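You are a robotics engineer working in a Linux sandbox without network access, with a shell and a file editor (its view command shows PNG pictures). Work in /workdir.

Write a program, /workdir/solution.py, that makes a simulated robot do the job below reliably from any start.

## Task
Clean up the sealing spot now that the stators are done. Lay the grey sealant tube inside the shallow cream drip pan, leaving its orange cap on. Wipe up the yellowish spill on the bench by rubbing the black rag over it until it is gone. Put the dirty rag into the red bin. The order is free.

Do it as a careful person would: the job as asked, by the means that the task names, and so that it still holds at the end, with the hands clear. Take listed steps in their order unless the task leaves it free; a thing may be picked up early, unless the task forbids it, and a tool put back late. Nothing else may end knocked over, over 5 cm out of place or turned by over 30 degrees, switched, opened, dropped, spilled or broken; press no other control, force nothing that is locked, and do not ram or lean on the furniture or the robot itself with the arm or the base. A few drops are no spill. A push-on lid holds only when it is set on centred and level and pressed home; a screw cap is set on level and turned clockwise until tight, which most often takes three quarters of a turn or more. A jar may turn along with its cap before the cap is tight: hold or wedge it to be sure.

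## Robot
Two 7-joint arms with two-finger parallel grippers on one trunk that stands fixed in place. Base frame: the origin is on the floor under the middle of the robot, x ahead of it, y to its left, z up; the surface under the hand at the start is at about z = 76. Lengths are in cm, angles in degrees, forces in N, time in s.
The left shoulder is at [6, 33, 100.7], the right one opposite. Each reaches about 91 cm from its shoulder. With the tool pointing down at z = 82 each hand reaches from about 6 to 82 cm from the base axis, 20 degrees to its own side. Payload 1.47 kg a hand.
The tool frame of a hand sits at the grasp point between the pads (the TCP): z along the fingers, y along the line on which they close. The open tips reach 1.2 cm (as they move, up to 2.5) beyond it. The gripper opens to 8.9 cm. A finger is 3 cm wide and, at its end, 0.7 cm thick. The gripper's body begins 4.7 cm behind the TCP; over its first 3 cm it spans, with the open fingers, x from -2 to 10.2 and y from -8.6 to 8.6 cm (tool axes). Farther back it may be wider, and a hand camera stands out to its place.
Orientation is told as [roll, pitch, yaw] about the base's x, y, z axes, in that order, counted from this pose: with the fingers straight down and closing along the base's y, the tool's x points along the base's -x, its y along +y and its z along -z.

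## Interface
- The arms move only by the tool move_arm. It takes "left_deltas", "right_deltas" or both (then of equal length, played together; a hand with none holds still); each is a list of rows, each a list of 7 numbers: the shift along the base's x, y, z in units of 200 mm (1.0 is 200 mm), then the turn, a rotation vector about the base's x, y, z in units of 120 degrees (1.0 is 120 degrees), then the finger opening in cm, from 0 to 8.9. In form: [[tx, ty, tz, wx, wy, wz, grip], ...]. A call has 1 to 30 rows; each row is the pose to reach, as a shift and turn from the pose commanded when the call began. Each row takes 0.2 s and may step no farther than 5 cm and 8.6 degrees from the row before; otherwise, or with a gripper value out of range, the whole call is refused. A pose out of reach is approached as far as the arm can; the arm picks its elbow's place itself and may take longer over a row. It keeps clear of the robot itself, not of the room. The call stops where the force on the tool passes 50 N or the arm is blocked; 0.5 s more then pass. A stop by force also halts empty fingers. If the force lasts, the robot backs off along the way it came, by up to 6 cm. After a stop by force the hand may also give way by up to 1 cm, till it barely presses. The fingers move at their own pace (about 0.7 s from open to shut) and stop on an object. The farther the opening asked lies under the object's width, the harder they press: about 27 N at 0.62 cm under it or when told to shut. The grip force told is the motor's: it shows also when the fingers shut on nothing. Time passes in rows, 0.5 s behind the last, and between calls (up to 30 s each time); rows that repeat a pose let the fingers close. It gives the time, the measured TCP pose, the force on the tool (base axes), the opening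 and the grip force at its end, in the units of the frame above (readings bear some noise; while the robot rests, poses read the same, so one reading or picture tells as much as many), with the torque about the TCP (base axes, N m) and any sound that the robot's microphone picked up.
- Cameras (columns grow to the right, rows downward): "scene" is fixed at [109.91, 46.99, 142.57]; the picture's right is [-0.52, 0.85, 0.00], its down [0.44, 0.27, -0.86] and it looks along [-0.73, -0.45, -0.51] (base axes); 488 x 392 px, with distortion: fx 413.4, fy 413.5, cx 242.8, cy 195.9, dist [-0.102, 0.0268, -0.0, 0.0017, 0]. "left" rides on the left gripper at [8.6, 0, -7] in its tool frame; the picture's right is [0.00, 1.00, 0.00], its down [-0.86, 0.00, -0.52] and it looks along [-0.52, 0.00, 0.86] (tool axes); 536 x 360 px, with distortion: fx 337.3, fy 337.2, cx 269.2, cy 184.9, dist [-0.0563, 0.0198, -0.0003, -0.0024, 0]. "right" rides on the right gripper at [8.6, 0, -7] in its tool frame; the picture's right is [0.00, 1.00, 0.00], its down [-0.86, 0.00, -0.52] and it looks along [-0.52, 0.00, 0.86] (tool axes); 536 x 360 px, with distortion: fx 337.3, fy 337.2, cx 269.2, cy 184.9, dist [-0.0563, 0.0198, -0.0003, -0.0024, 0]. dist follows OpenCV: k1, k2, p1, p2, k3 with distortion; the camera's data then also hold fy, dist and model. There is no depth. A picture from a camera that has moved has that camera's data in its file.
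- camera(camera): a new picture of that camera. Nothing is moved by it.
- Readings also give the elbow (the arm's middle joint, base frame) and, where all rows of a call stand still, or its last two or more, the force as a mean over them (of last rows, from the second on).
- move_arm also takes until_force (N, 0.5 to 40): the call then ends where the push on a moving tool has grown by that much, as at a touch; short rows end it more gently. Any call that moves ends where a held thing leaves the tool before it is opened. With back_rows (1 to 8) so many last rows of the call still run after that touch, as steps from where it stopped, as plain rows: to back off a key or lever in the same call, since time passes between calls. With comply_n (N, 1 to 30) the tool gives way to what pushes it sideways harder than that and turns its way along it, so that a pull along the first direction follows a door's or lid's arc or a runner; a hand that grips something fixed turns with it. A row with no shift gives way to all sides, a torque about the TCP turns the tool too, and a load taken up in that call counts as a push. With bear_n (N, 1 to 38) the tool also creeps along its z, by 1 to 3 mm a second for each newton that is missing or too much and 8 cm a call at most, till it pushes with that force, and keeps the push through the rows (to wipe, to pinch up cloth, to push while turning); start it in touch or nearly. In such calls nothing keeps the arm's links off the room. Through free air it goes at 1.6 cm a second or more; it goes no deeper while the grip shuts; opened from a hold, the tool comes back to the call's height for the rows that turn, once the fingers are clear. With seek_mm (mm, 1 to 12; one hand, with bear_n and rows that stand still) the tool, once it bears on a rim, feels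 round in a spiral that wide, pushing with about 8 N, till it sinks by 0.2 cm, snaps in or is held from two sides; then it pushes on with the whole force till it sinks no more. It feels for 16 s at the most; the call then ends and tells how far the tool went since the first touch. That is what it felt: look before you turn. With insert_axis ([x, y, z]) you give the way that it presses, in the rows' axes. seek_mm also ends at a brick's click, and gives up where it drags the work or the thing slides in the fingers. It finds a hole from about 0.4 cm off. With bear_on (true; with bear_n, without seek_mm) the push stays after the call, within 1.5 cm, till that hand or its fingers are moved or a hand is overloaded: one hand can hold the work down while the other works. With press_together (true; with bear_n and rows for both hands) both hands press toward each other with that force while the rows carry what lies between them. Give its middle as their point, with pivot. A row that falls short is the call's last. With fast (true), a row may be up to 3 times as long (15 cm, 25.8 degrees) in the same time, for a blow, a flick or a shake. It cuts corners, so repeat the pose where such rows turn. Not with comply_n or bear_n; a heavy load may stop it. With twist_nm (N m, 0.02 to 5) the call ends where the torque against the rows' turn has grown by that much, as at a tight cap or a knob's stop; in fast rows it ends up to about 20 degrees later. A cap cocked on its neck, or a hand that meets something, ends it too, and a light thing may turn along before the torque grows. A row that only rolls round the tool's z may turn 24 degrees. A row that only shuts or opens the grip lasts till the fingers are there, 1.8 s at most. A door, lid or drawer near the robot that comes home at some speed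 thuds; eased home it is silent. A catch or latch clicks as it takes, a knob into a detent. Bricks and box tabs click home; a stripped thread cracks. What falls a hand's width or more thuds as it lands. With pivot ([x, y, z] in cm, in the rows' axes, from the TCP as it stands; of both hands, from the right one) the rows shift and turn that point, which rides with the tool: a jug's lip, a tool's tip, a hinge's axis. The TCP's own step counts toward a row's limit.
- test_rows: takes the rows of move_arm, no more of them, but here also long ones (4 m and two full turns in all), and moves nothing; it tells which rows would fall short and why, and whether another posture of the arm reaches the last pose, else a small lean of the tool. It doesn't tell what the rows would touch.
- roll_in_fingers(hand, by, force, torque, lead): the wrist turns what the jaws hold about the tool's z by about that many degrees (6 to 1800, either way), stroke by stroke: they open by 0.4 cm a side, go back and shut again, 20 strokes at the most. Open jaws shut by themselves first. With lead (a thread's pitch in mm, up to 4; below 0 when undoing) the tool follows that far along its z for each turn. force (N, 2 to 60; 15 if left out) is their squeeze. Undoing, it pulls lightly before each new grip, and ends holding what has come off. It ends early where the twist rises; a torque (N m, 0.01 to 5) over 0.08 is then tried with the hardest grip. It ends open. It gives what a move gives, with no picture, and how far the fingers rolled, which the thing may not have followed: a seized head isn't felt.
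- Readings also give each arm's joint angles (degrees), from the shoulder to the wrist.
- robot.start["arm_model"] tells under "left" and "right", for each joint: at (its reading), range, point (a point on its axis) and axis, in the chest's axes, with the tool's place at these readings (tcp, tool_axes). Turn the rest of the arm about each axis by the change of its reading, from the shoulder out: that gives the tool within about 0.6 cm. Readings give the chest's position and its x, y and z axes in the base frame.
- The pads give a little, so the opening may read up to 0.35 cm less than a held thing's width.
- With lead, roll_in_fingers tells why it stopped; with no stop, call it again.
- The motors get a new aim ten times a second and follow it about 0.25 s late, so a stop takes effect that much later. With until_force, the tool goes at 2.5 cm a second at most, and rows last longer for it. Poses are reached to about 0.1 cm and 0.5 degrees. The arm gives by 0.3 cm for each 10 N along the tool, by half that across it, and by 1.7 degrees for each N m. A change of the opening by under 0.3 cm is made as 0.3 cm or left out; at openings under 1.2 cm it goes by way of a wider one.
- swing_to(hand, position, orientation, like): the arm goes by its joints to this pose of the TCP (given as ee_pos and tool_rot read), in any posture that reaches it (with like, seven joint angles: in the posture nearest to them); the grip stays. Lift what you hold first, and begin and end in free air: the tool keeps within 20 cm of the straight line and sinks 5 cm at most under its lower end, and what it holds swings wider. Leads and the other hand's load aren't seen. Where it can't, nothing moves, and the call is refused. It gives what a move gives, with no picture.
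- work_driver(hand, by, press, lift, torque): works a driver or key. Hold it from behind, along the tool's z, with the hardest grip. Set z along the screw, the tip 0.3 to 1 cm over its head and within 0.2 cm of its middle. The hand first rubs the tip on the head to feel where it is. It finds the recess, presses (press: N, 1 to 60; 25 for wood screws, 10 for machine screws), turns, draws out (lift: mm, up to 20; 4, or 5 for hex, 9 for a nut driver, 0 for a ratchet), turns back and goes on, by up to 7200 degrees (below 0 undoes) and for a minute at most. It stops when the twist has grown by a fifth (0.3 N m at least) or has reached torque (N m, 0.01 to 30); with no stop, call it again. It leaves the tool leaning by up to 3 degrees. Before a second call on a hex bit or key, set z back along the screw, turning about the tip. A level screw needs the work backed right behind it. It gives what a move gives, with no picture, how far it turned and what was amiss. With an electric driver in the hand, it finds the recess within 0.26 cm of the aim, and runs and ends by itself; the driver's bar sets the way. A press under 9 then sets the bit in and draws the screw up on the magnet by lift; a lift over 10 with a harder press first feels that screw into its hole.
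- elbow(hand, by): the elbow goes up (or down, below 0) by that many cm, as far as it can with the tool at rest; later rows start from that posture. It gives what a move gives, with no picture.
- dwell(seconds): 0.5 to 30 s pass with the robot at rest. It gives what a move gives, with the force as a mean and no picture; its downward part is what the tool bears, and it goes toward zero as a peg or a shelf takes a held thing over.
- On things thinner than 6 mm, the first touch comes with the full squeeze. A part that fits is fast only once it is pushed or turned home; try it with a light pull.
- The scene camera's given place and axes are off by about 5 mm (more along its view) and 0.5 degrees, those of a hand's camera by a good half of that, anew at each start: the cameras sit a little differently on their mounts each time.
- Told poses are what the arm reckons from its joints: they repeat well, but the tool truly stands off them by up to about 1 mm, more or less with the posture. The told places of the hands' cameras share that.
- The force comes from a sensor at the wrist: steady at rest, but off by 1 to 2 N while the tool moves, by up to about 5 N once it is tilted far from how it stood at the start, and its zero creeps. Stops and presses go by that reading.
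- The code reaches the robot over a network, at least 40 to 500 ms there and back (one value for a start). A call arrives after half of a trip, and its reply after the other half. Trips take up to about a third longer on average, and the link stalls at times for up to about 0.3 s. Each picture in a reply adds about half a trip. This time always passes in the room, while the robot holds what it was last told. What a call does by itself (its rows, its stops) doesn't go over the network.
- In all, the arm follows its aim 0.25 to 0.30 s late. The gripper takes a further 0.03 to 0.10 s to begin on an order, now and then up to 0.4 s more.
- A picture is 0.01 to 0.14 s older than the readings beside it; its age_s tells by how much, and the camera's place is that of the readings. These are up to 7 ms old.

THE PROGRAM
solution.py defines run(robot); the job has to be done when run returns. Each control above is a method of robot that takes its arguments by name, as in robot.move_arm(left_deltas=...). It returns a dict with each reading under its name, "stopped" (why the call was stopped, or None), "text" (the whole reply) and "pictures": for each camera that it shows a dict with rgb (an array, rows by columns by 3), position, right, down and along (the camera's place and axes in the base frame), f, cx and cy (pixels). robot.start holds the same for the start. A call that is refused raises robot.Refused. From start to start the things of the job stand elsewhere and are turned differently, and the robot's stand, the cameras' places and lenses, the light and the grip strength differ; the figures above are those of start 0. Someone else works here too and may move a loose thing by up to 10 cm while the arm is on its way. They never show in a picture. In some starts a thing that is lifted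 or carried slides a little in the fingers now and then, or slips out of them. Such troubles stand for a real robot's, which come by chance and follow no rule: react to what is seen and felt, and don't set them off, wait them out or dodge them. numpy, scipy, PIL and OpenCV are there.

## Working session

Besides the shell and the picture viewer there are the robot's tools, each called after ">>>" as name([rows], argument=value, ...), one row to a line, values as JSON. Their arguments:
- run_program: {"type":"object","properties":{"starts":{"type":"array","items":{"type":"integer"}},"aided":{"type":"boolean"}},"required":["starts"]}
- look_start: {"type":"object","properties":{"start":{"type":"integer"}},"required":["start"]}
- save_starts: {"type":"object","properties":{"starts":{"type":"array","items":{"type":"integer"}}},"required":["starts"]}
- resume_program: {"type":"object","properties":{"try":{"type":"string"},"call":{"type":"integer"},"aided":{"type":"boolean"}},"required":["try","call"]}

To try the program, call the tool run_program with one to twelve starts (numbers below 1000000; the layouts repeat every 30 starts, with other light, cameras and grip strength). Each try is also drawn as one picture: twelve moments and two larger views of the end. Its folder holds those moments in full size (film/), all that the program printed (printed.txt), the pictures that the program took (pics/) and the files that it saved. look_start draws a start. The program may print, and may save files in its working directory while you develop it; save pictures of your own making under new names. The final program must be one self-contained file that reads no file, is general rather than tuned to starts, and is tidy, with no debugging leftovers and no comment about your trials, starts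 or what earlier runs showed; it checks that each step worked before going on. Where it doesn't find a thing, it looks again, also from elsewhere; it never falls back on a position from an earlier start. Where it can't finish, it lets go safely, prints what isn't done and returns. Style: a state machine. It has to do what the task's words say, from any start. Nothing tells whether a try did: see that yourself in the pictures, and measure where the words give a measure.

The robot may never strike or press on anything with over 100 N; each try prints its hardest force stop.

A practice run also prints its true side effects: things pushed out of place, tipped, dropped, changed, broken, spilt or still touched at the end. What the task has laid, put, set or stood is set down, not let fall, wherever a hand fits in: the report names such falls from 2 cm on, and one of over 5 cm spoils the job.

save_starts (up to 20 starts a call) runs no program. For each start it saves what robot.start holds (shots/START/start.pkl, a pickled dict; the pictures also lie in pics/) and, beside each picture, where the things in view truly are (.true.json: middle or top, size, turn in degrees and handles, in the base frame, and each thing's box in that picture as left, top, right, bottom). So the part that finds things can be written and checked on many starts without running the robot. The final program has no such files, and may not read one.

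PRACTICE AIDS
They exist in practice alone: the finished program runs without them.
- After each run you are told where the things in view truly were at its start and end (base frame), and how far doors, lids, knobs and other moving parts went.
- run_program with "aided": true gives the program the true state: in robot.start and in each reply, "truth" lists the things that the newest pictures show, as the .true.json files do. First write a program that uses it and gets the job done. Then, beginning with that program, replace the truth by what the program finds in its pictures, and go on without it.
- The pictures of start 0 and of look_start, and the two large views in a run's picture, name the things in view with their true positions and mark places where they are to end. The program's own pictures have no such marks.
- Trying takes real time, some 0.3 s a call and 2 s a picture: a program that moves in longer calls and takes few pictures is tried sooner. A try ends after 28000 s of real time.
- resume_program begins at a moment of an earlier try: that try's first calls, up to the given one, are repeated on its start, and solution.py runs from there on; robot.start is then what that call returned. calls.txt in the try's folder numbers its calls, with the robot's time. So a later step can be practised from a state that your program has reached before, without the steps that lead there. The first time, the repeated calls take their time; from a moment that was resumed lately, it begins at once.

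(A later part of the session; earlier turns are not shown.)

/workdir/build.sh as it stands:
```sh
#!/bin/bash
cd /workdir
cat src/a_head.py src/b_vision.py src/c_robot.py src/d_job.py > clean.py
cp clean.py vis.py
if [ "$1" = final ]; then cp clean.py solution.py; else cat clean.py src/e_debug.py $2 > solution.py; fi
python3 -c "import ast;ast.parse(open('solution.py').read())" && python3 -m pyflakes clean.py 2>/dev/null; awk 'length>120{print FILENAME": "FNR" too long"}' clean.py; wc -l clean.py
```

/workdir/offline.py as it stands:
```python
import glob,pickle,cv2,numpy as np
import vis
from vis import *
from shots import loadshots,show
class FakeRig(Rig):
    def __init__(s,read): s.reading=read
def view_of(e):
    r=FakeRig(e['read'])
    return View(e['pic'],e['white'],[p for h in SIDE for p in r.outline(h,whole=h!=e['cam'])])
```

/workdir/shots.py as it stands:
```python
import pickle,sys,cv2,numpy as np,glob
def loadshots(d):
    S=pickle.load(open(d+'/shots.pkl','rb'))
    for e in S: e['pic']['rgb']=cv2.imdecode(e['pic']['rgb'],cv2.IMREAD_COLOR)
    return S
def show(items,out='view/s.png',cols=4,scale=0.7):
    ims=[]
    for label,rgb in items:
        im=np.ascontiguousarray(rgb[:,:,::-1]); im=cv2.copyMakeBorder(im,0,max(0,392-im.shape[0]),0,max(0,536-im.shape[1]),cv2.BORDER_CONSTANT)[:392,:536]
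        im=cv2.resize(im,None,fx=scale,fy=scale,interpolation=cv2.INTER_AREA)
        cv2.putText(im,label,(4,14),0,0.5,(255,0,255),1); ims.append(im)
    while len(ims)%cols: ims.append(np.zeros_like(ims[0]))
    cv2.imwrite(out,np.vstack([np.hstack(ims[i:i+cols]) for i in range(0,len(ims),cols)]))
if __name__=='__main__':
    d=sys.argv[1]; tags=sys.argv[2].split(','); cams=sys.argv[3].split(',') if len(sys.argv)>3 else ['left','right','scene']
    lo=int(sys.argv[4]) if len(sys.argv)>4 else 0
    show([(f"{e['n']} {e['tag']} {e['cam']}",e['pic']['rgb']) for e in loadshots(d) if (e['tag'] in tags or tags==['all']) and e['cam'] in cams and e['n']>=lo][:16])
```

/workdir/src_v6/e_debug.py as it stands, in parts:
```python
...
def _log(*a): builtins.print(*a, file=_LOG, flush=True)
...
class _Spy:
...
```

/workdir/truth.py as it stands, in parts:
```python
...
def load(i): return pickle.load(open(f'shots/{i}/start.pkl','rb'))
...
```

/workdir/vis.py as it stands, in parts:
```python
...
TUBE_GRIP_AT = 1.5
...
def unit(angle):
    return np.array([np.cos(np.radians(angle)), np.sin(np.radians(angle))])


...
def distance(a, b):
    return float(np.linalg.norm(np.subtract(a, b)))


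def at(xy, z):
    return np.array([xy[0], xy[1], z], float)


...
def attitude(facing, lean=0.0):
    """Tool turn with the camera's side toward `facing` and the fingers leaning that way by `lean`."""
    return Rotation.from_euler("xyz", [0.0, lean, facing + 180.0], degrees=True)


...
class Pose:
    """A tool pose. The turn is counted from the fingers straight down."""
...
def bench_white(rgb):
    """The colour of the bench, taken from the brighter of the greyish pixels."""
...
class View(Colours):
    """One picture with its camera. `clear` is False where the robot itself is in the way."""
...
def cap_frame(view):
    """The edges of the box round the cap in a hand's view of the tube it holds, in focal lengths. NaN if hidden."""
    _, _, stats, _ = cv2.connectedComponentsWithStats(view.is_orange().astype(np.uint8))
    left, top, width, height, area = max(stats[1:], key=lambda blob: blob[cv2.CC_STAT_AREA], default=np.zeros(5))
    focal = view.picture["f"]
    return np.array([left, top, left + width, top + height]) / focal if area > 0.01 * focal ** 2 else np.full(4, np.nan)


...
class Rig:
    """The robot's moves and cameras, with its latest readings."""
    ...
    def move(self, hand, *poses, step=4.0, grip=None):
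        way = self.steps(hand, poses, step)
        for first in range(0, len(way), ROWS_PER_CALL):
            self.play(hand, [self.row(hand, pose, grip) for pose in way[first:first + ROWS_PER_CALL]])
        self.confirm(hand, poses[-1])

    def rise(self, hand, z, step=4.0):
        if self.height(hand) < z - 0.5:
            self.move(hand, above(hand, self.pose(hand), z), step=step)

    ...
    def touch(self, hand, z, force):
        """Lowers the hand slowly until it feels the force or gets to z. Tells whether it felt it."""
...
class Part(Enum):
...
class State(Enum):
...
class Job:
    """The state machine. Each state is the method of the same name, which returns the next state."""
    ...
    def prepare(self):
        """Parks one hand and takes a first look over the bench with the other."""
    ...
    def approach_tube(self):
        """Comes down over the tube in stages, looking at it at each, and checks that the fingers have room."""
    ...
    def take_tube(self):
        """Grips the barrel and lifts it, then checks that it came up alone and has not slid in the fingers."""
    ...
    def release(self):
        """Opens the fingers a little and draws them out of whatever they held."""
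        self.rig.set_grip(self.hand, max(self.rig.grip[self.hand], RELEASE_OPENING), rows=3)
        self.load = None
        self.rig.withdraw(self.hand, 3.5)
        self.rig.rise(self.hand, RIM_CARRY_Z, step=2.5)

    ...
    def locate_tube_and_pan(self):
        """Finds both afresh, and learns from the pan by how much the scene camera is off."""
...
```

View /workdir/view/s.png

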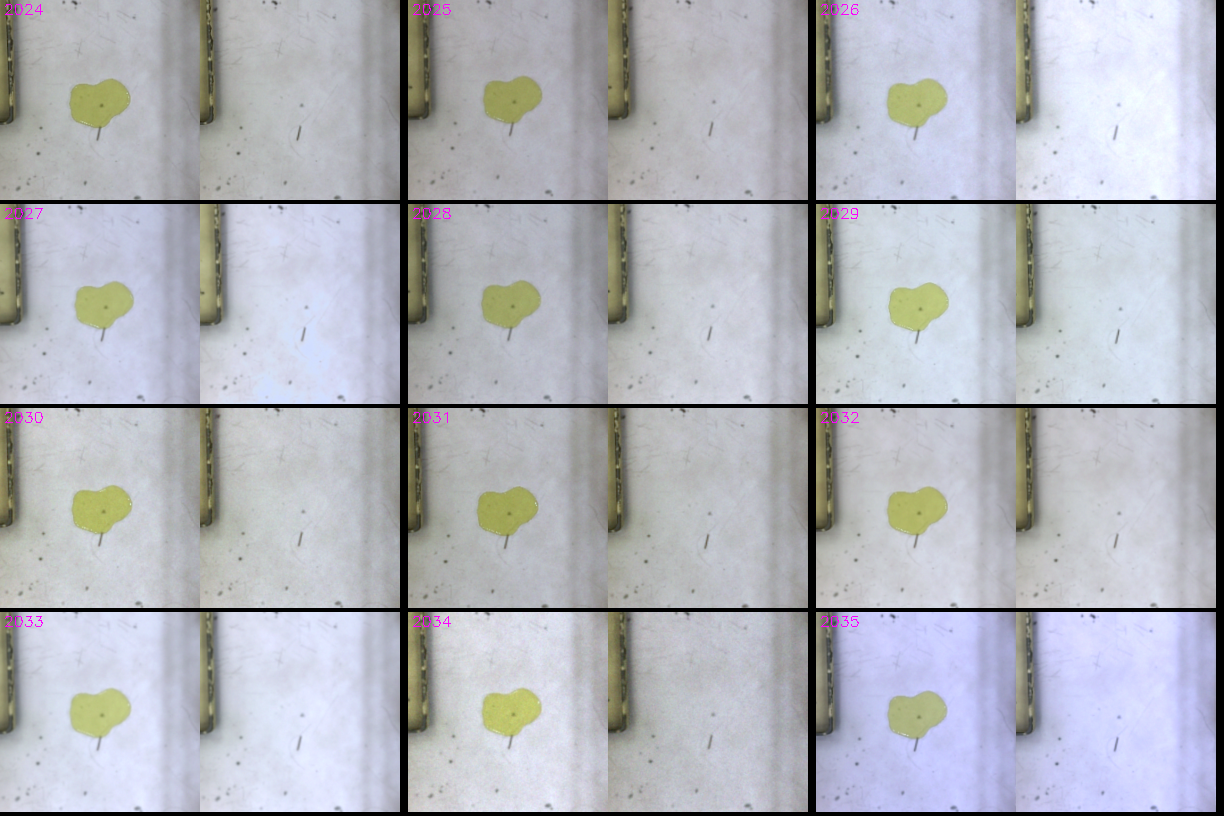

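View /workdir/view/a.png

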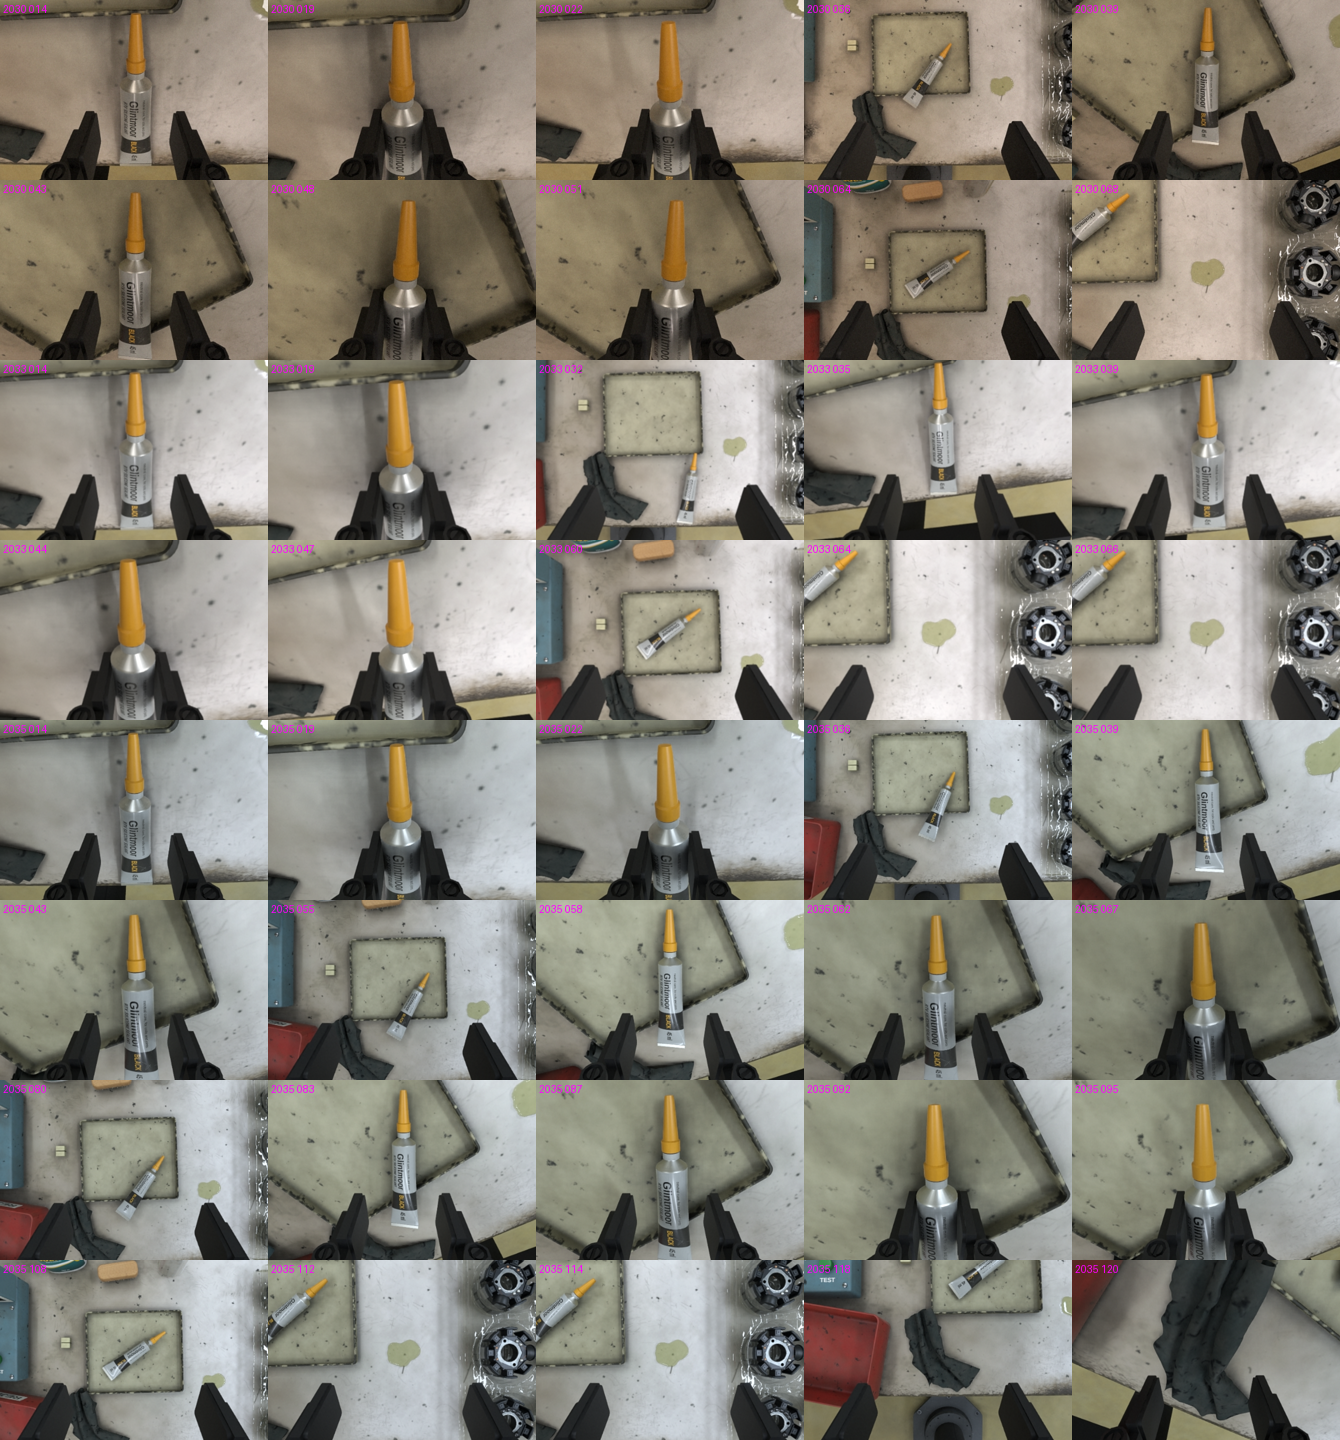

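```bash
cd /workdir && cat > creep.py <<'E'
from offline import *
import json,os,re
for d in sorted(glob.glob('runs/024_*')+glob.glob('runs/026_*')):
    def pic(f):
        j=json.load(open(f[:-4]+'.json')); j['rgb']=cv2.imread(f)[:,:,::-1].copy(); return j
    fs=sorted(glob.glob(d+'/pics/*_right.png')); white=bench_white(pic(fs[0])['rgb'])
    P=[pic(f) for f in fs[:14]]
    k=[i for i,p in enumerate(P) if p['position'][2]<86.4 and p['along'][2]>-0.9]
    if not k: print(d,'-'); continue
    a,b=P[k[0]],P[k[0]+1]
    fa,fb=cap_frame(View(a,white)),cap_frame(View(b,white))
    print(d[-4:],np.round(a['position'],1),round(b['position'][2],1),np.round(fa,3),np.round(fb-fa,3),'SLIP' if 'TUBE:' in open(d+'/printed.txt').read() else '')
E
python3 creep.py; grep -A12 "^TAKE_TUBE" runs/025_start2019/log.txt | head -24 | cut -c1-170;  grep -A14 "^LAY_TUBE" runs/025_start2019/log.txt | head -14 | cut -c1-170
```

```text
2012 [ 59.3 -18.2  85.8] 89.9 [0.709 0.116 0.863 0.611] [0.    0.003 0.    0.   ] 
2013 [ 54.2 -17.9  85.9] 89.9 [0.685 0.119 0.836 0.611] [-0.003  0.     0.     0.003] 
2014 [ 54.2 -18.5  85.8] 89.8 [0.753 0.13  0.904 0.611] [0. 0. 0. 0.] 
2015 [ 54.2 -13.   85.8] 89.8 [0.7   0.154 0.845 0.602] [0. 0. 0. 0.] 
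2016 [ 59.1 -18.   85.8] 89.8 [0.712 0.142 0.86  0.611] [0. 0. 0. 0.] 
2017 [ 49.4 -22.9  85.8] 89.9 [0.691 0.122 0.848 0.626] [-0.003  0.003  0.     0.   ] 
2018 [ 54.3 -13.   85.9] 89.9 [0.729 0.151 0.869 0.59 ] [0.003 0.003 0.    0.   ] 
runs/024_start2019 -
2020 [ 49.2 -18.   85.9] 89.9 [0.697 0.148 0.836 0.593] [0.    0.    0.003 0.   ] 
2021 [ 49.4 -22.9  85.8] 89.8 [0.685 0.148 0.83  0.602] [0. 0. 0. 0.] 
2022 [ 54.4 -18.1  85.9] 89.9 [0.726 0.145 0.872 0.605] [0.    0.003 0.    0.   ] 
2023 [ 59.1 -18.1  85.9] 89.9 [0.717 0.13  0.869 0.608] [0. 0. 0. 0.] 
2024 [ 54.5 -23.   85.9] 89.9 [0.697 0.133 0.848 0.626] [-0.003  0.     0.     0.003] 
2025 [ 49.2 -18.2  85.9] 89.9 [0.706 0.136 0.848 0.59 ] [0.    0.003 0.    0.   ] 
2026 [ 59.5 -13.2  85.9] 89.9 [0.714 0.127 0.872 0.62 ] [0.003 0.003 0.    0.   ] 
2027 [ 59.4 -22.9  85.8] 89.8 [0.709 0.154 0.851 0.608] [0.    0.003 0.    0.   ] 
2028 [ 54.  -18.3  85.8] 89.8 [0.732 0.13  0.881 0.605] [0.    0.    0.003 0.   ] 
2029 [ 59.6 -18.2  85.8] 89.9 [0.712 0.151 0.863 0.623] [0. 0. 0. 0.] 
2030 [ 54.4 -18.   85.8] 89.8 [0.717 0.125 0.872 0.608] [ 0.     0.    -0.003  0.   ] SLIP
2031 [ 59.4 -18.2  85.8] 89.8 [0.703 0.122 0.863 0.626] [0. 0. 0. 0.] 
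2032 [ 59.2 -17.9  85.8] 89.8 [0.673 0.13  0.827 0.62 ] [0.003 0.003 0.003 0.   ] 
2033 [ 54.4 -23.2  85.7] 117.9 [0.7   0.119 0.863 0.637] [nan nan nan nan] SLIP
2034 [ 54.4 -17.8  85.9] 89.8 [0.682 0.127 0.83  0.593] [0.003 0.    0.    0.   ] 
2035 [ 59.3 -13.1  85.9] 89.8 [0.706 0.142 0.851 0.608] [0. 0. 0. 0.] SLIP
TAKE_TUBE tube (39.3,-22.7,-2) pan (57.9,-14.0,-89) rag (39.8,-3.6,33) bin None spill (50.2,-34.3,-73) pinch None res None clean 0
    15 move_arm r 1  t 17.7 [40.8, -22.7, 82.0] [0, 0, 178] F [0.0, -0.1, 0.1] w 5.19 0.0 j [30, -5, -14, 150, -2, 35, 20]  
    16 move_arm r 7 {'until_force': 4.0} t 19.8 [40.8, -22.7, 78.9] [0, 0, 178] F [0.2, -0.1, 0.2] w 5.19 0.1 j [30, 0, -14, 151, 0, 28, 18]  
    17 move_arm r 1  t 20.8 [40.8, -22.7, 78.9] [0, 0, 178] F [0.0, -0.1, 0.3] w 2.73 23.0 j [30, 0, -14, 151, 0, 28, 18]  
    capframe [0.691 0.13  0.848 0.626]
    19 move_arm r 3  t 22.2 [40.7, -22.8, 82.9] [0, 0, 178] F [0.0, -0.2, -0.7] w 2.73 23.0 j [30, -7, -14, 150, -2, 36, 20]  
    20 dwell r 0  t 23.4 [40.8, -22.7, 82.8] [0, 0, 178] F [0.2, 0.0, -0.6] w 2.73 23.1 j [30, -7, -14, 150, -2, 36, 20]  
    capframe [0.691 0.13  0.848 0.626]
LAY_TUBE tube (39.3,-22.7,-2) pan (57.9,-14.0,-89) rag (39.8,-3.6,33) bin None spill (50.2,-34.3,-73) pinch None res None clean 0
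    24 test_rows every row is in reach
    25 move_arm r 8  t 26.6 [58.8, -15.3, 82.9] [0, 0, 126] F [0.2, -0.3, -0.6] w 2.73 22.8 j [34, 27, -17, 106, 11, 48, 65]  
    28 move_arm r 10 {'until_force': 3.0} t 29.7 [58.8, -15.2, 79.2] [0, 0, 126] F [0.1, 0.1, 0.7] w 2.73 23.6 j [33, 31, -16, 107, 12, 44, 64] TOUCH 
    31 move_arm r 3  t 32.0 [58.8, -15.2, 79.2] [0, 0, 126] F [0.2, -0.1, 0.1] w 4.52 0.1 j [33, 31, -16, 107, 12, 44, 64]  
LAY_TUBE tube (39.3,-22.7,-2) pan (57.9,-14.0,-89) rag (39.8,-3.6,33) bin None spill (50.2,-34.3,-73) pinch None res None clean 0
    24 test_rows every row is in reach
    25 move_arm r 8  t 26.6 [58.8, -15.3, 82.9] [0, 0, 126] F [0.2, -0.3, -0.6] w 2.73 22.8 j [34, 27, -17, 106, 11, 48, 65]  
    28 move_arm r 10 {'until_force': 3.0} t 29.7 [58.8, -15.2, 79.2] [0, 0, 126] F [0.1, 0.1, 0.7] w 2.73 23.6 j [33, 31, -16, 107, 12, 44, 64] TOUCH 
    31 move_arm r 3  t 32.0 [58.8, -15.2, 79.2] [0, 0, 126] F [0.2, -0.1, 0.1] w 4.52 0.1 j [33, 31, -16, 107, 12, 44, 64]  
    32 move_arm r 2  t 33.0 [58.8, -15.3, 82.7] [0, 0, 126] F [-0.1, 0.1, -0.1] w 4.52 0.0 j [34, 27, -17, 106, 11, 48, 65]  
    33 move_arm r 6  t 34.9 [58.8, -15.2, 96.0] [0, 0, 126] F [-0.1, -0.3, 0.1] w 4.52 0.0 j [34, 18, -18, 96, 6, 67, 68]  
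SEEK_TUBE tube (57.9,-14.0,-89) pan (57.9,-14.0,-89) rag (39.8,-3.6,33) bin None spill (50.2,-34.3,-73) pinch None res None clean 0
    34 test_rows every row is in reach
    35 move_arm r 10  t 37.6 [54.1, -14.0, 107.5] [0, 31, -180] F [0.4, 1.5, -0.5] w 8.85 0.0 j [40, -13, -14, 123, -24, 44, 40]  
SEEK_SPILL tube (58.2,-13.9,-54) pan (57.9,-14.0,-89) rag (39.8,-3.6,33) bin None spill (50.2,-34.3,-73) pinch None res None clean 0
    38 test_rows every row is in reach
    39 move_arm r 8  t 40.7 [46.4, -34.3, 95.6] [0, 31, 180] F [0.6, 1.8, 0.0] w 8.85 0.1 j [26, -34, -32, 158, -37, 24, 24]  
SEEK_RAG tube (58.2,-13.9,-54) pan (57.9,-14.0,-89) rag (39.8,-3.6,33) bin None spill (50.1,-34.0,-73) pinch None res 507 clean 0
```

```bash
cd /workdir && cat > src/g_rim.py <<'E'

# ---- development only: tube laid across the rim, then recovered
_CASES = [(7,-8),(5,-12),(3.5,-15),(2,-18),(0.5,-20),(-1,-23),(-2,-25),(-3,-28),(-4.5,-30),(-6,-35)]
def run(robot):
    spy = _Spy(robot); rig = Rig(spy)
    def fresh():
        job = Job(spy); job.rig = rig; job.done = {Part.SPILL, Part.RAG}; job.reviewed = True
        return job
    global print
    said = []
    print = lambda *a: said.append(a[0][:32]) if not a[0].startswith('Done') else None
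    job = fresh(); job.run()
    try:
        for c, yaw in _CASES:
            _log('CASE', c, yaw)
            for _ in range(3):
                try:
                    job = fresh(); job.prepare(); job.locate_tube_and_pan(); job.approach_tube(); job.take_tube()
                    before = job.pan
                    cross = job.pan.xy + [-9.75, -5.0]
                    grip = cross + (getattr(job, 'grip_at', TUBE_GRIP_AT) - c) * unit(yaw)
                    rig.rise('right', 84.0); rig.move('right', Pose(at(grip, 84.0), attitude(yaw)), step=2.5)
                    rig.touch('right', 79.0, 2.0); job.release(); break
                except Trouble as t:
                    _log('setup trouble', t); job.load = None; job.release(); fresh().run()
            said.clear(); _log('RECOVERY', c, yaw)
            job = fresh(); job.run()
            builtins.print(c, yaw, 'free', job.visits[State.FREE_TUBE], 'take', job.visits[State.TAKE_TUBE], 'pan', round(distance(before.xy, job.pan.xy), 1), said)
    finally:
        for e in _SHOTS: e['pic'] = {**e['pic'], 'rgb': cv2.imencode('.png', e['pic']['rgb'])[1]}
        pickle.dump(_SHOTS, open('shots.pkl', 'wb'))
E
./build.sh dev src/g_rim.py
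```

```text
1334 clean.py
```

>>> run_program(starts=[2025,2028])

```text
start 2025: the program ran to its end; ended at 825 s after 833 calls; force stops 0; side effects: rag was laid on the spill, not wiped over it; picture: runs/027_start2025/film.png
truly, at the start (base frame, cm): sealant tube middle [39.3, -18.0, 77.2], turned 0.0 degrees; drip pan middle [57.7, -9.0, 76.8], turned -89.0 degrees; rag middle [40.0, 1.9, 76.9], its own corners [[32.1, 3.0, 76.1], [33.3, -6.1, 76.6], [48.6, 2.8, 77.0], [46.6, 8.3, 76.0]], 59% lying open; reject bin middle [39.3, 22.1, 79.7], turned 83.0 degrees; nozzle cap middle [46.1, -18.0, 77.8], turned 0.0 degrees; sealed stator middle [39.0, -45.2, 80.2], turned 157.0 degrees; bare stator middle [50.0, -45.4, 80.2], turned -90.0 degrees; bare stator middle [38.8, -45.6, 77.4], turned -109.0 degrees; bare stator middle [49.8, -45.6, 77.4], turned -58.0 degrees; bare stator middle [61.0, -45.5, 80.2], turned 160.0 degrees; test button middle [56.0, 22.0, 81.4], slid to -0.0 (shut 0.0, open 0.4); bare stator middle [60.8, -45.5, 77.4], turned -7.0 degrees; sealed stator middle [39.0, -57.5, 80.2], turned -62.0 degrees; sealed stator middle [49.9, -57.4, 80.2], turned -28.0 degrees; bare stator middle [38.8, -57.6, 77.4], turned 28.0 degrees; tester power switch middle [60.8, 27.0, 82.2], turned to -0.0 degrees (shut 0.0, open 50.0)
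truly, at the end (base frame, cm): sealant tube middle [59.0, -8.0, 77.5], turned 126.0 degrees; drip pan middle [59.1, -8.3, 76.8], turned -87.0 degrees; rag middle [40.6, 1.9, 76.9], its own corners [[32.3, 3.0, 76.1], [33.7, -6.3, 76.7], [49.5, 3.2, 77.0], [46.8, 8.6, 76.0]], 64% lying open; reject bin middle [39.3, 22.1, 79.7], turned 83.0 degrees; nozzle cap middle [63.1, -13.6, 78.1], turned 126.0 degrees; solvent spray trigger middle [80.0, 12.1, 98.5], turned to -0.0 degrees (shut 0.0, open 20.0); pad of batch slips middle [37.5, 54.0, 76.4], turned -86.0 degrees; grooved block middle [60.0, 8.0, 76.5], turned -90.0 degrees; parts brush middle [77.0, -5.0, 77.7], turned -82.0 degrees; solvent spray middle [80.5, 8.5, 89.5], turned -82.0 degrees; marker pen middle [52.0, 53.5, 76.9], turned -8.0 degrees; wash beaker middle [80.0, -18.0, 80.7], turned -90.0 degrees; test button middle [56.0, 22.0, 81.4], slid to -0.0 (shut 0.0, open 0.4); tester lid middle [59.2, 36.5, 84.7], turned to -0.0 degrees (shut 0.0, open 95.0); tester power switch middle [60.8, 27.0, 82.2], turned to -0.0 degrees (shut 0.0, open 50.0); contact pad middle [59.5, 36.5, 83.7], slid to -0.0 (shut 0.0, open 0.3)
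truly, parts that move: test button slides from 0 (shut) to 4 (open) mm: -0 at the start, -0 to -0 on the way, -0 at the end; tester power switch turns from 0 (shut) to 50 (open) degrees: -0 at the start, -0 to -0 on the way, -0 at the end; tester lid turns from 0 (shut) to 95 (open) degrees: -0 at the start, -0 to -0 on the way, -0 at the end; solvent spray trigger turns from 0 (shut) to 20 (open) degrees: -0 at the start, -0 to -0 on the way, -0 at the end; contact pad slides from 0 (shut) to 3 (open) mm: -0 at the start, -0 to -0 on the way, -0 at the end
7 -8 free 0 take 1 pan 0.2 []
5 -12 free 1 take 2 pan 0.1 ['TAKE_TUBE: stopped in row 3 (rig']
3.5 -15 free 1 take 1 pan 0.2 []
2 -18 free 0 take 1 pan 0.3 []
0.5 -20 free 0 take 1 pan 0.3 []
-1 -23 free 1 take 1 pan 0.5 []
-2 -25 free 1 take 1 pan 1.4 []
-3 -28 free 0 take 1 pan 0.2 []
-4.5 -30 free 1 take 1 pan 0.2 []
-6 -35 free 1 take 1 pan 0.1 []

start 2028: the program ran to its end; ended at 1019 s after 837 calls; force stops 0; side effects: rag was laid on the spill, not wiped over it; picture: runs/027_start2028/film.png
truly, at the start (base frame, cm): sealant tube middle [44.3, -18.0, 77.2], turned 0.0 degrees; drip pan middle [62.7, -9.0, 76.8], turned -89.0 degrees; rag middle [45.0, 1.9, 76.9], its own corners [[37.1, 3.0, 76.1], [38.3, -6.1, 76.6], [53.6, 2.8, 77.0], [51.6, 8.3, 76.0]], 59% lying open; reject bin middle [42.2, 25.5, 79.7], turned 84.0 degrees; sealed stator middle [44.0, -45.3, 80.2], turned 157.0 degrees; nozzle cap middle [51.1, -18.0, 77.8], turned 0.0 degrees; test button middle [61.0, 22.0, 81.4], slid to -0.0 (shut 0.0, open 0.4); bare stator middle [43.8, -45.6, 77.4], turned -109.0 degrees; bare stator middle [55.0, -45.4, 80.2], turned -90.0 degrees; grooved block middle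 [65.0, 8.0, 76.5], turned -90.0 degrees; bare stator middle [54.8, -45.6, 77.4], turned -58.0 degrees; tester power switch middle [65.8, 27.0, 82.2], turned to -0.0 degrees (shut 0.0, open 50.0); sealed stator middle [44.0, -57.5, 80.2], turned -62.0 degrees; bare stator middle [43.8, -57.6, 77.4], turned 28.0 degrees; bare stator middle [66.0, -45.5, 80.2], turned 160.0 degrees; tester lid middle [64.2, 36.5, 84.7], turned to -0.0 degrees (shut 0.0, open 95.0)
truly, at the end (base frame, cm): sealant tube middle [64.3, -8.2, 77.5], turned 127.0 degrees; drip pan middle [64.7, -7.3, 76.8], turned -86.0 degrees; rag middle [46.1, 2.1, 76.8], its own corners [[37.7, 3.0, 76.2], [39.6, -6.5, 76.6], [55.0, 4.1, 77.1], [52.0, 9.0, 76.0]], 64% lying open; reject bin middle [42.2, 25.5, 79.7], turned 84.0 degrees; nozzle cap middle [68.4, -13.7, 78.1], turned 127.0 degrees; grooved block middle [65.0, 8.0, 76.5], turned -90.0 degrees; pad of batch slips middle [42.5, 54.0, 76.4], turned -86.0 degrees; parts brush middle [82.0, -5.0, 77.7], turned -82.0 degrees; solvent spray middle [85.5, 8.5, 89.5], turned -82.0 degrees; wash beaker middle [85.0, -18.0, 80.7], turned -90.0 degrees; test button middle [61.0, 22.0, 81.4], slid to -0.0 (shut 0.0, open 0.4); marker pen middle [57.0, 53.5, 76.9], turned -8.0 degrees; tester power switch middle [65.8, 27.0, 82.2], turned to -0.0 degrees (shut 0.0, open 50.0)
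truly, parts that move: test button slides from 0 (shut) to 4 (open) mm: -0 at the start, -0 to -0 on the way, -0 at the end; tester power switch turns from 0 (shut) to 50 (open) degrees: -0 at the start, -0 to -0 on the way, -0 at the end; tester lid turns from 0 (shut) to 95 (open) degrees: -0 at the start, -0 to -0 on the way, -0 at the end
7 -8 free 0 take 1 pan 0.2 []
5 -12 free 0 take 1 pan 0.7 []
3.5 -15 free 1 take 2 pan 0.3 ['TAKE_TUBE: the tube slid in the ']
2 -18 free 0 take 1 pan 0.1 []
0.5 -20 free 0 take 1 pan 0.2 []
-1 -23 free 1 take 2 pan 0.4 ['TAKE_TUBE: stopped in row 3 (rig']
-2 -25 free 1 take 1 pan 0.2 []
-3 -28 free 1 take 2 pan 1.3 ['TAKE_TUBE: stopped in row 3 (rig']
-4.5 -30 free 1 take 1 pan 0.3 []
-6 -35 free 1 take 1 pan 0.1 []
```

```bash
cd /workdir && ./build.sh final && cmp solution.py final_v6.py && echo same && grep -nE "open\(|pickle|_log|truth|start [0-9]|TODO" solution.py
```

```text
1334 clean.py
same
```

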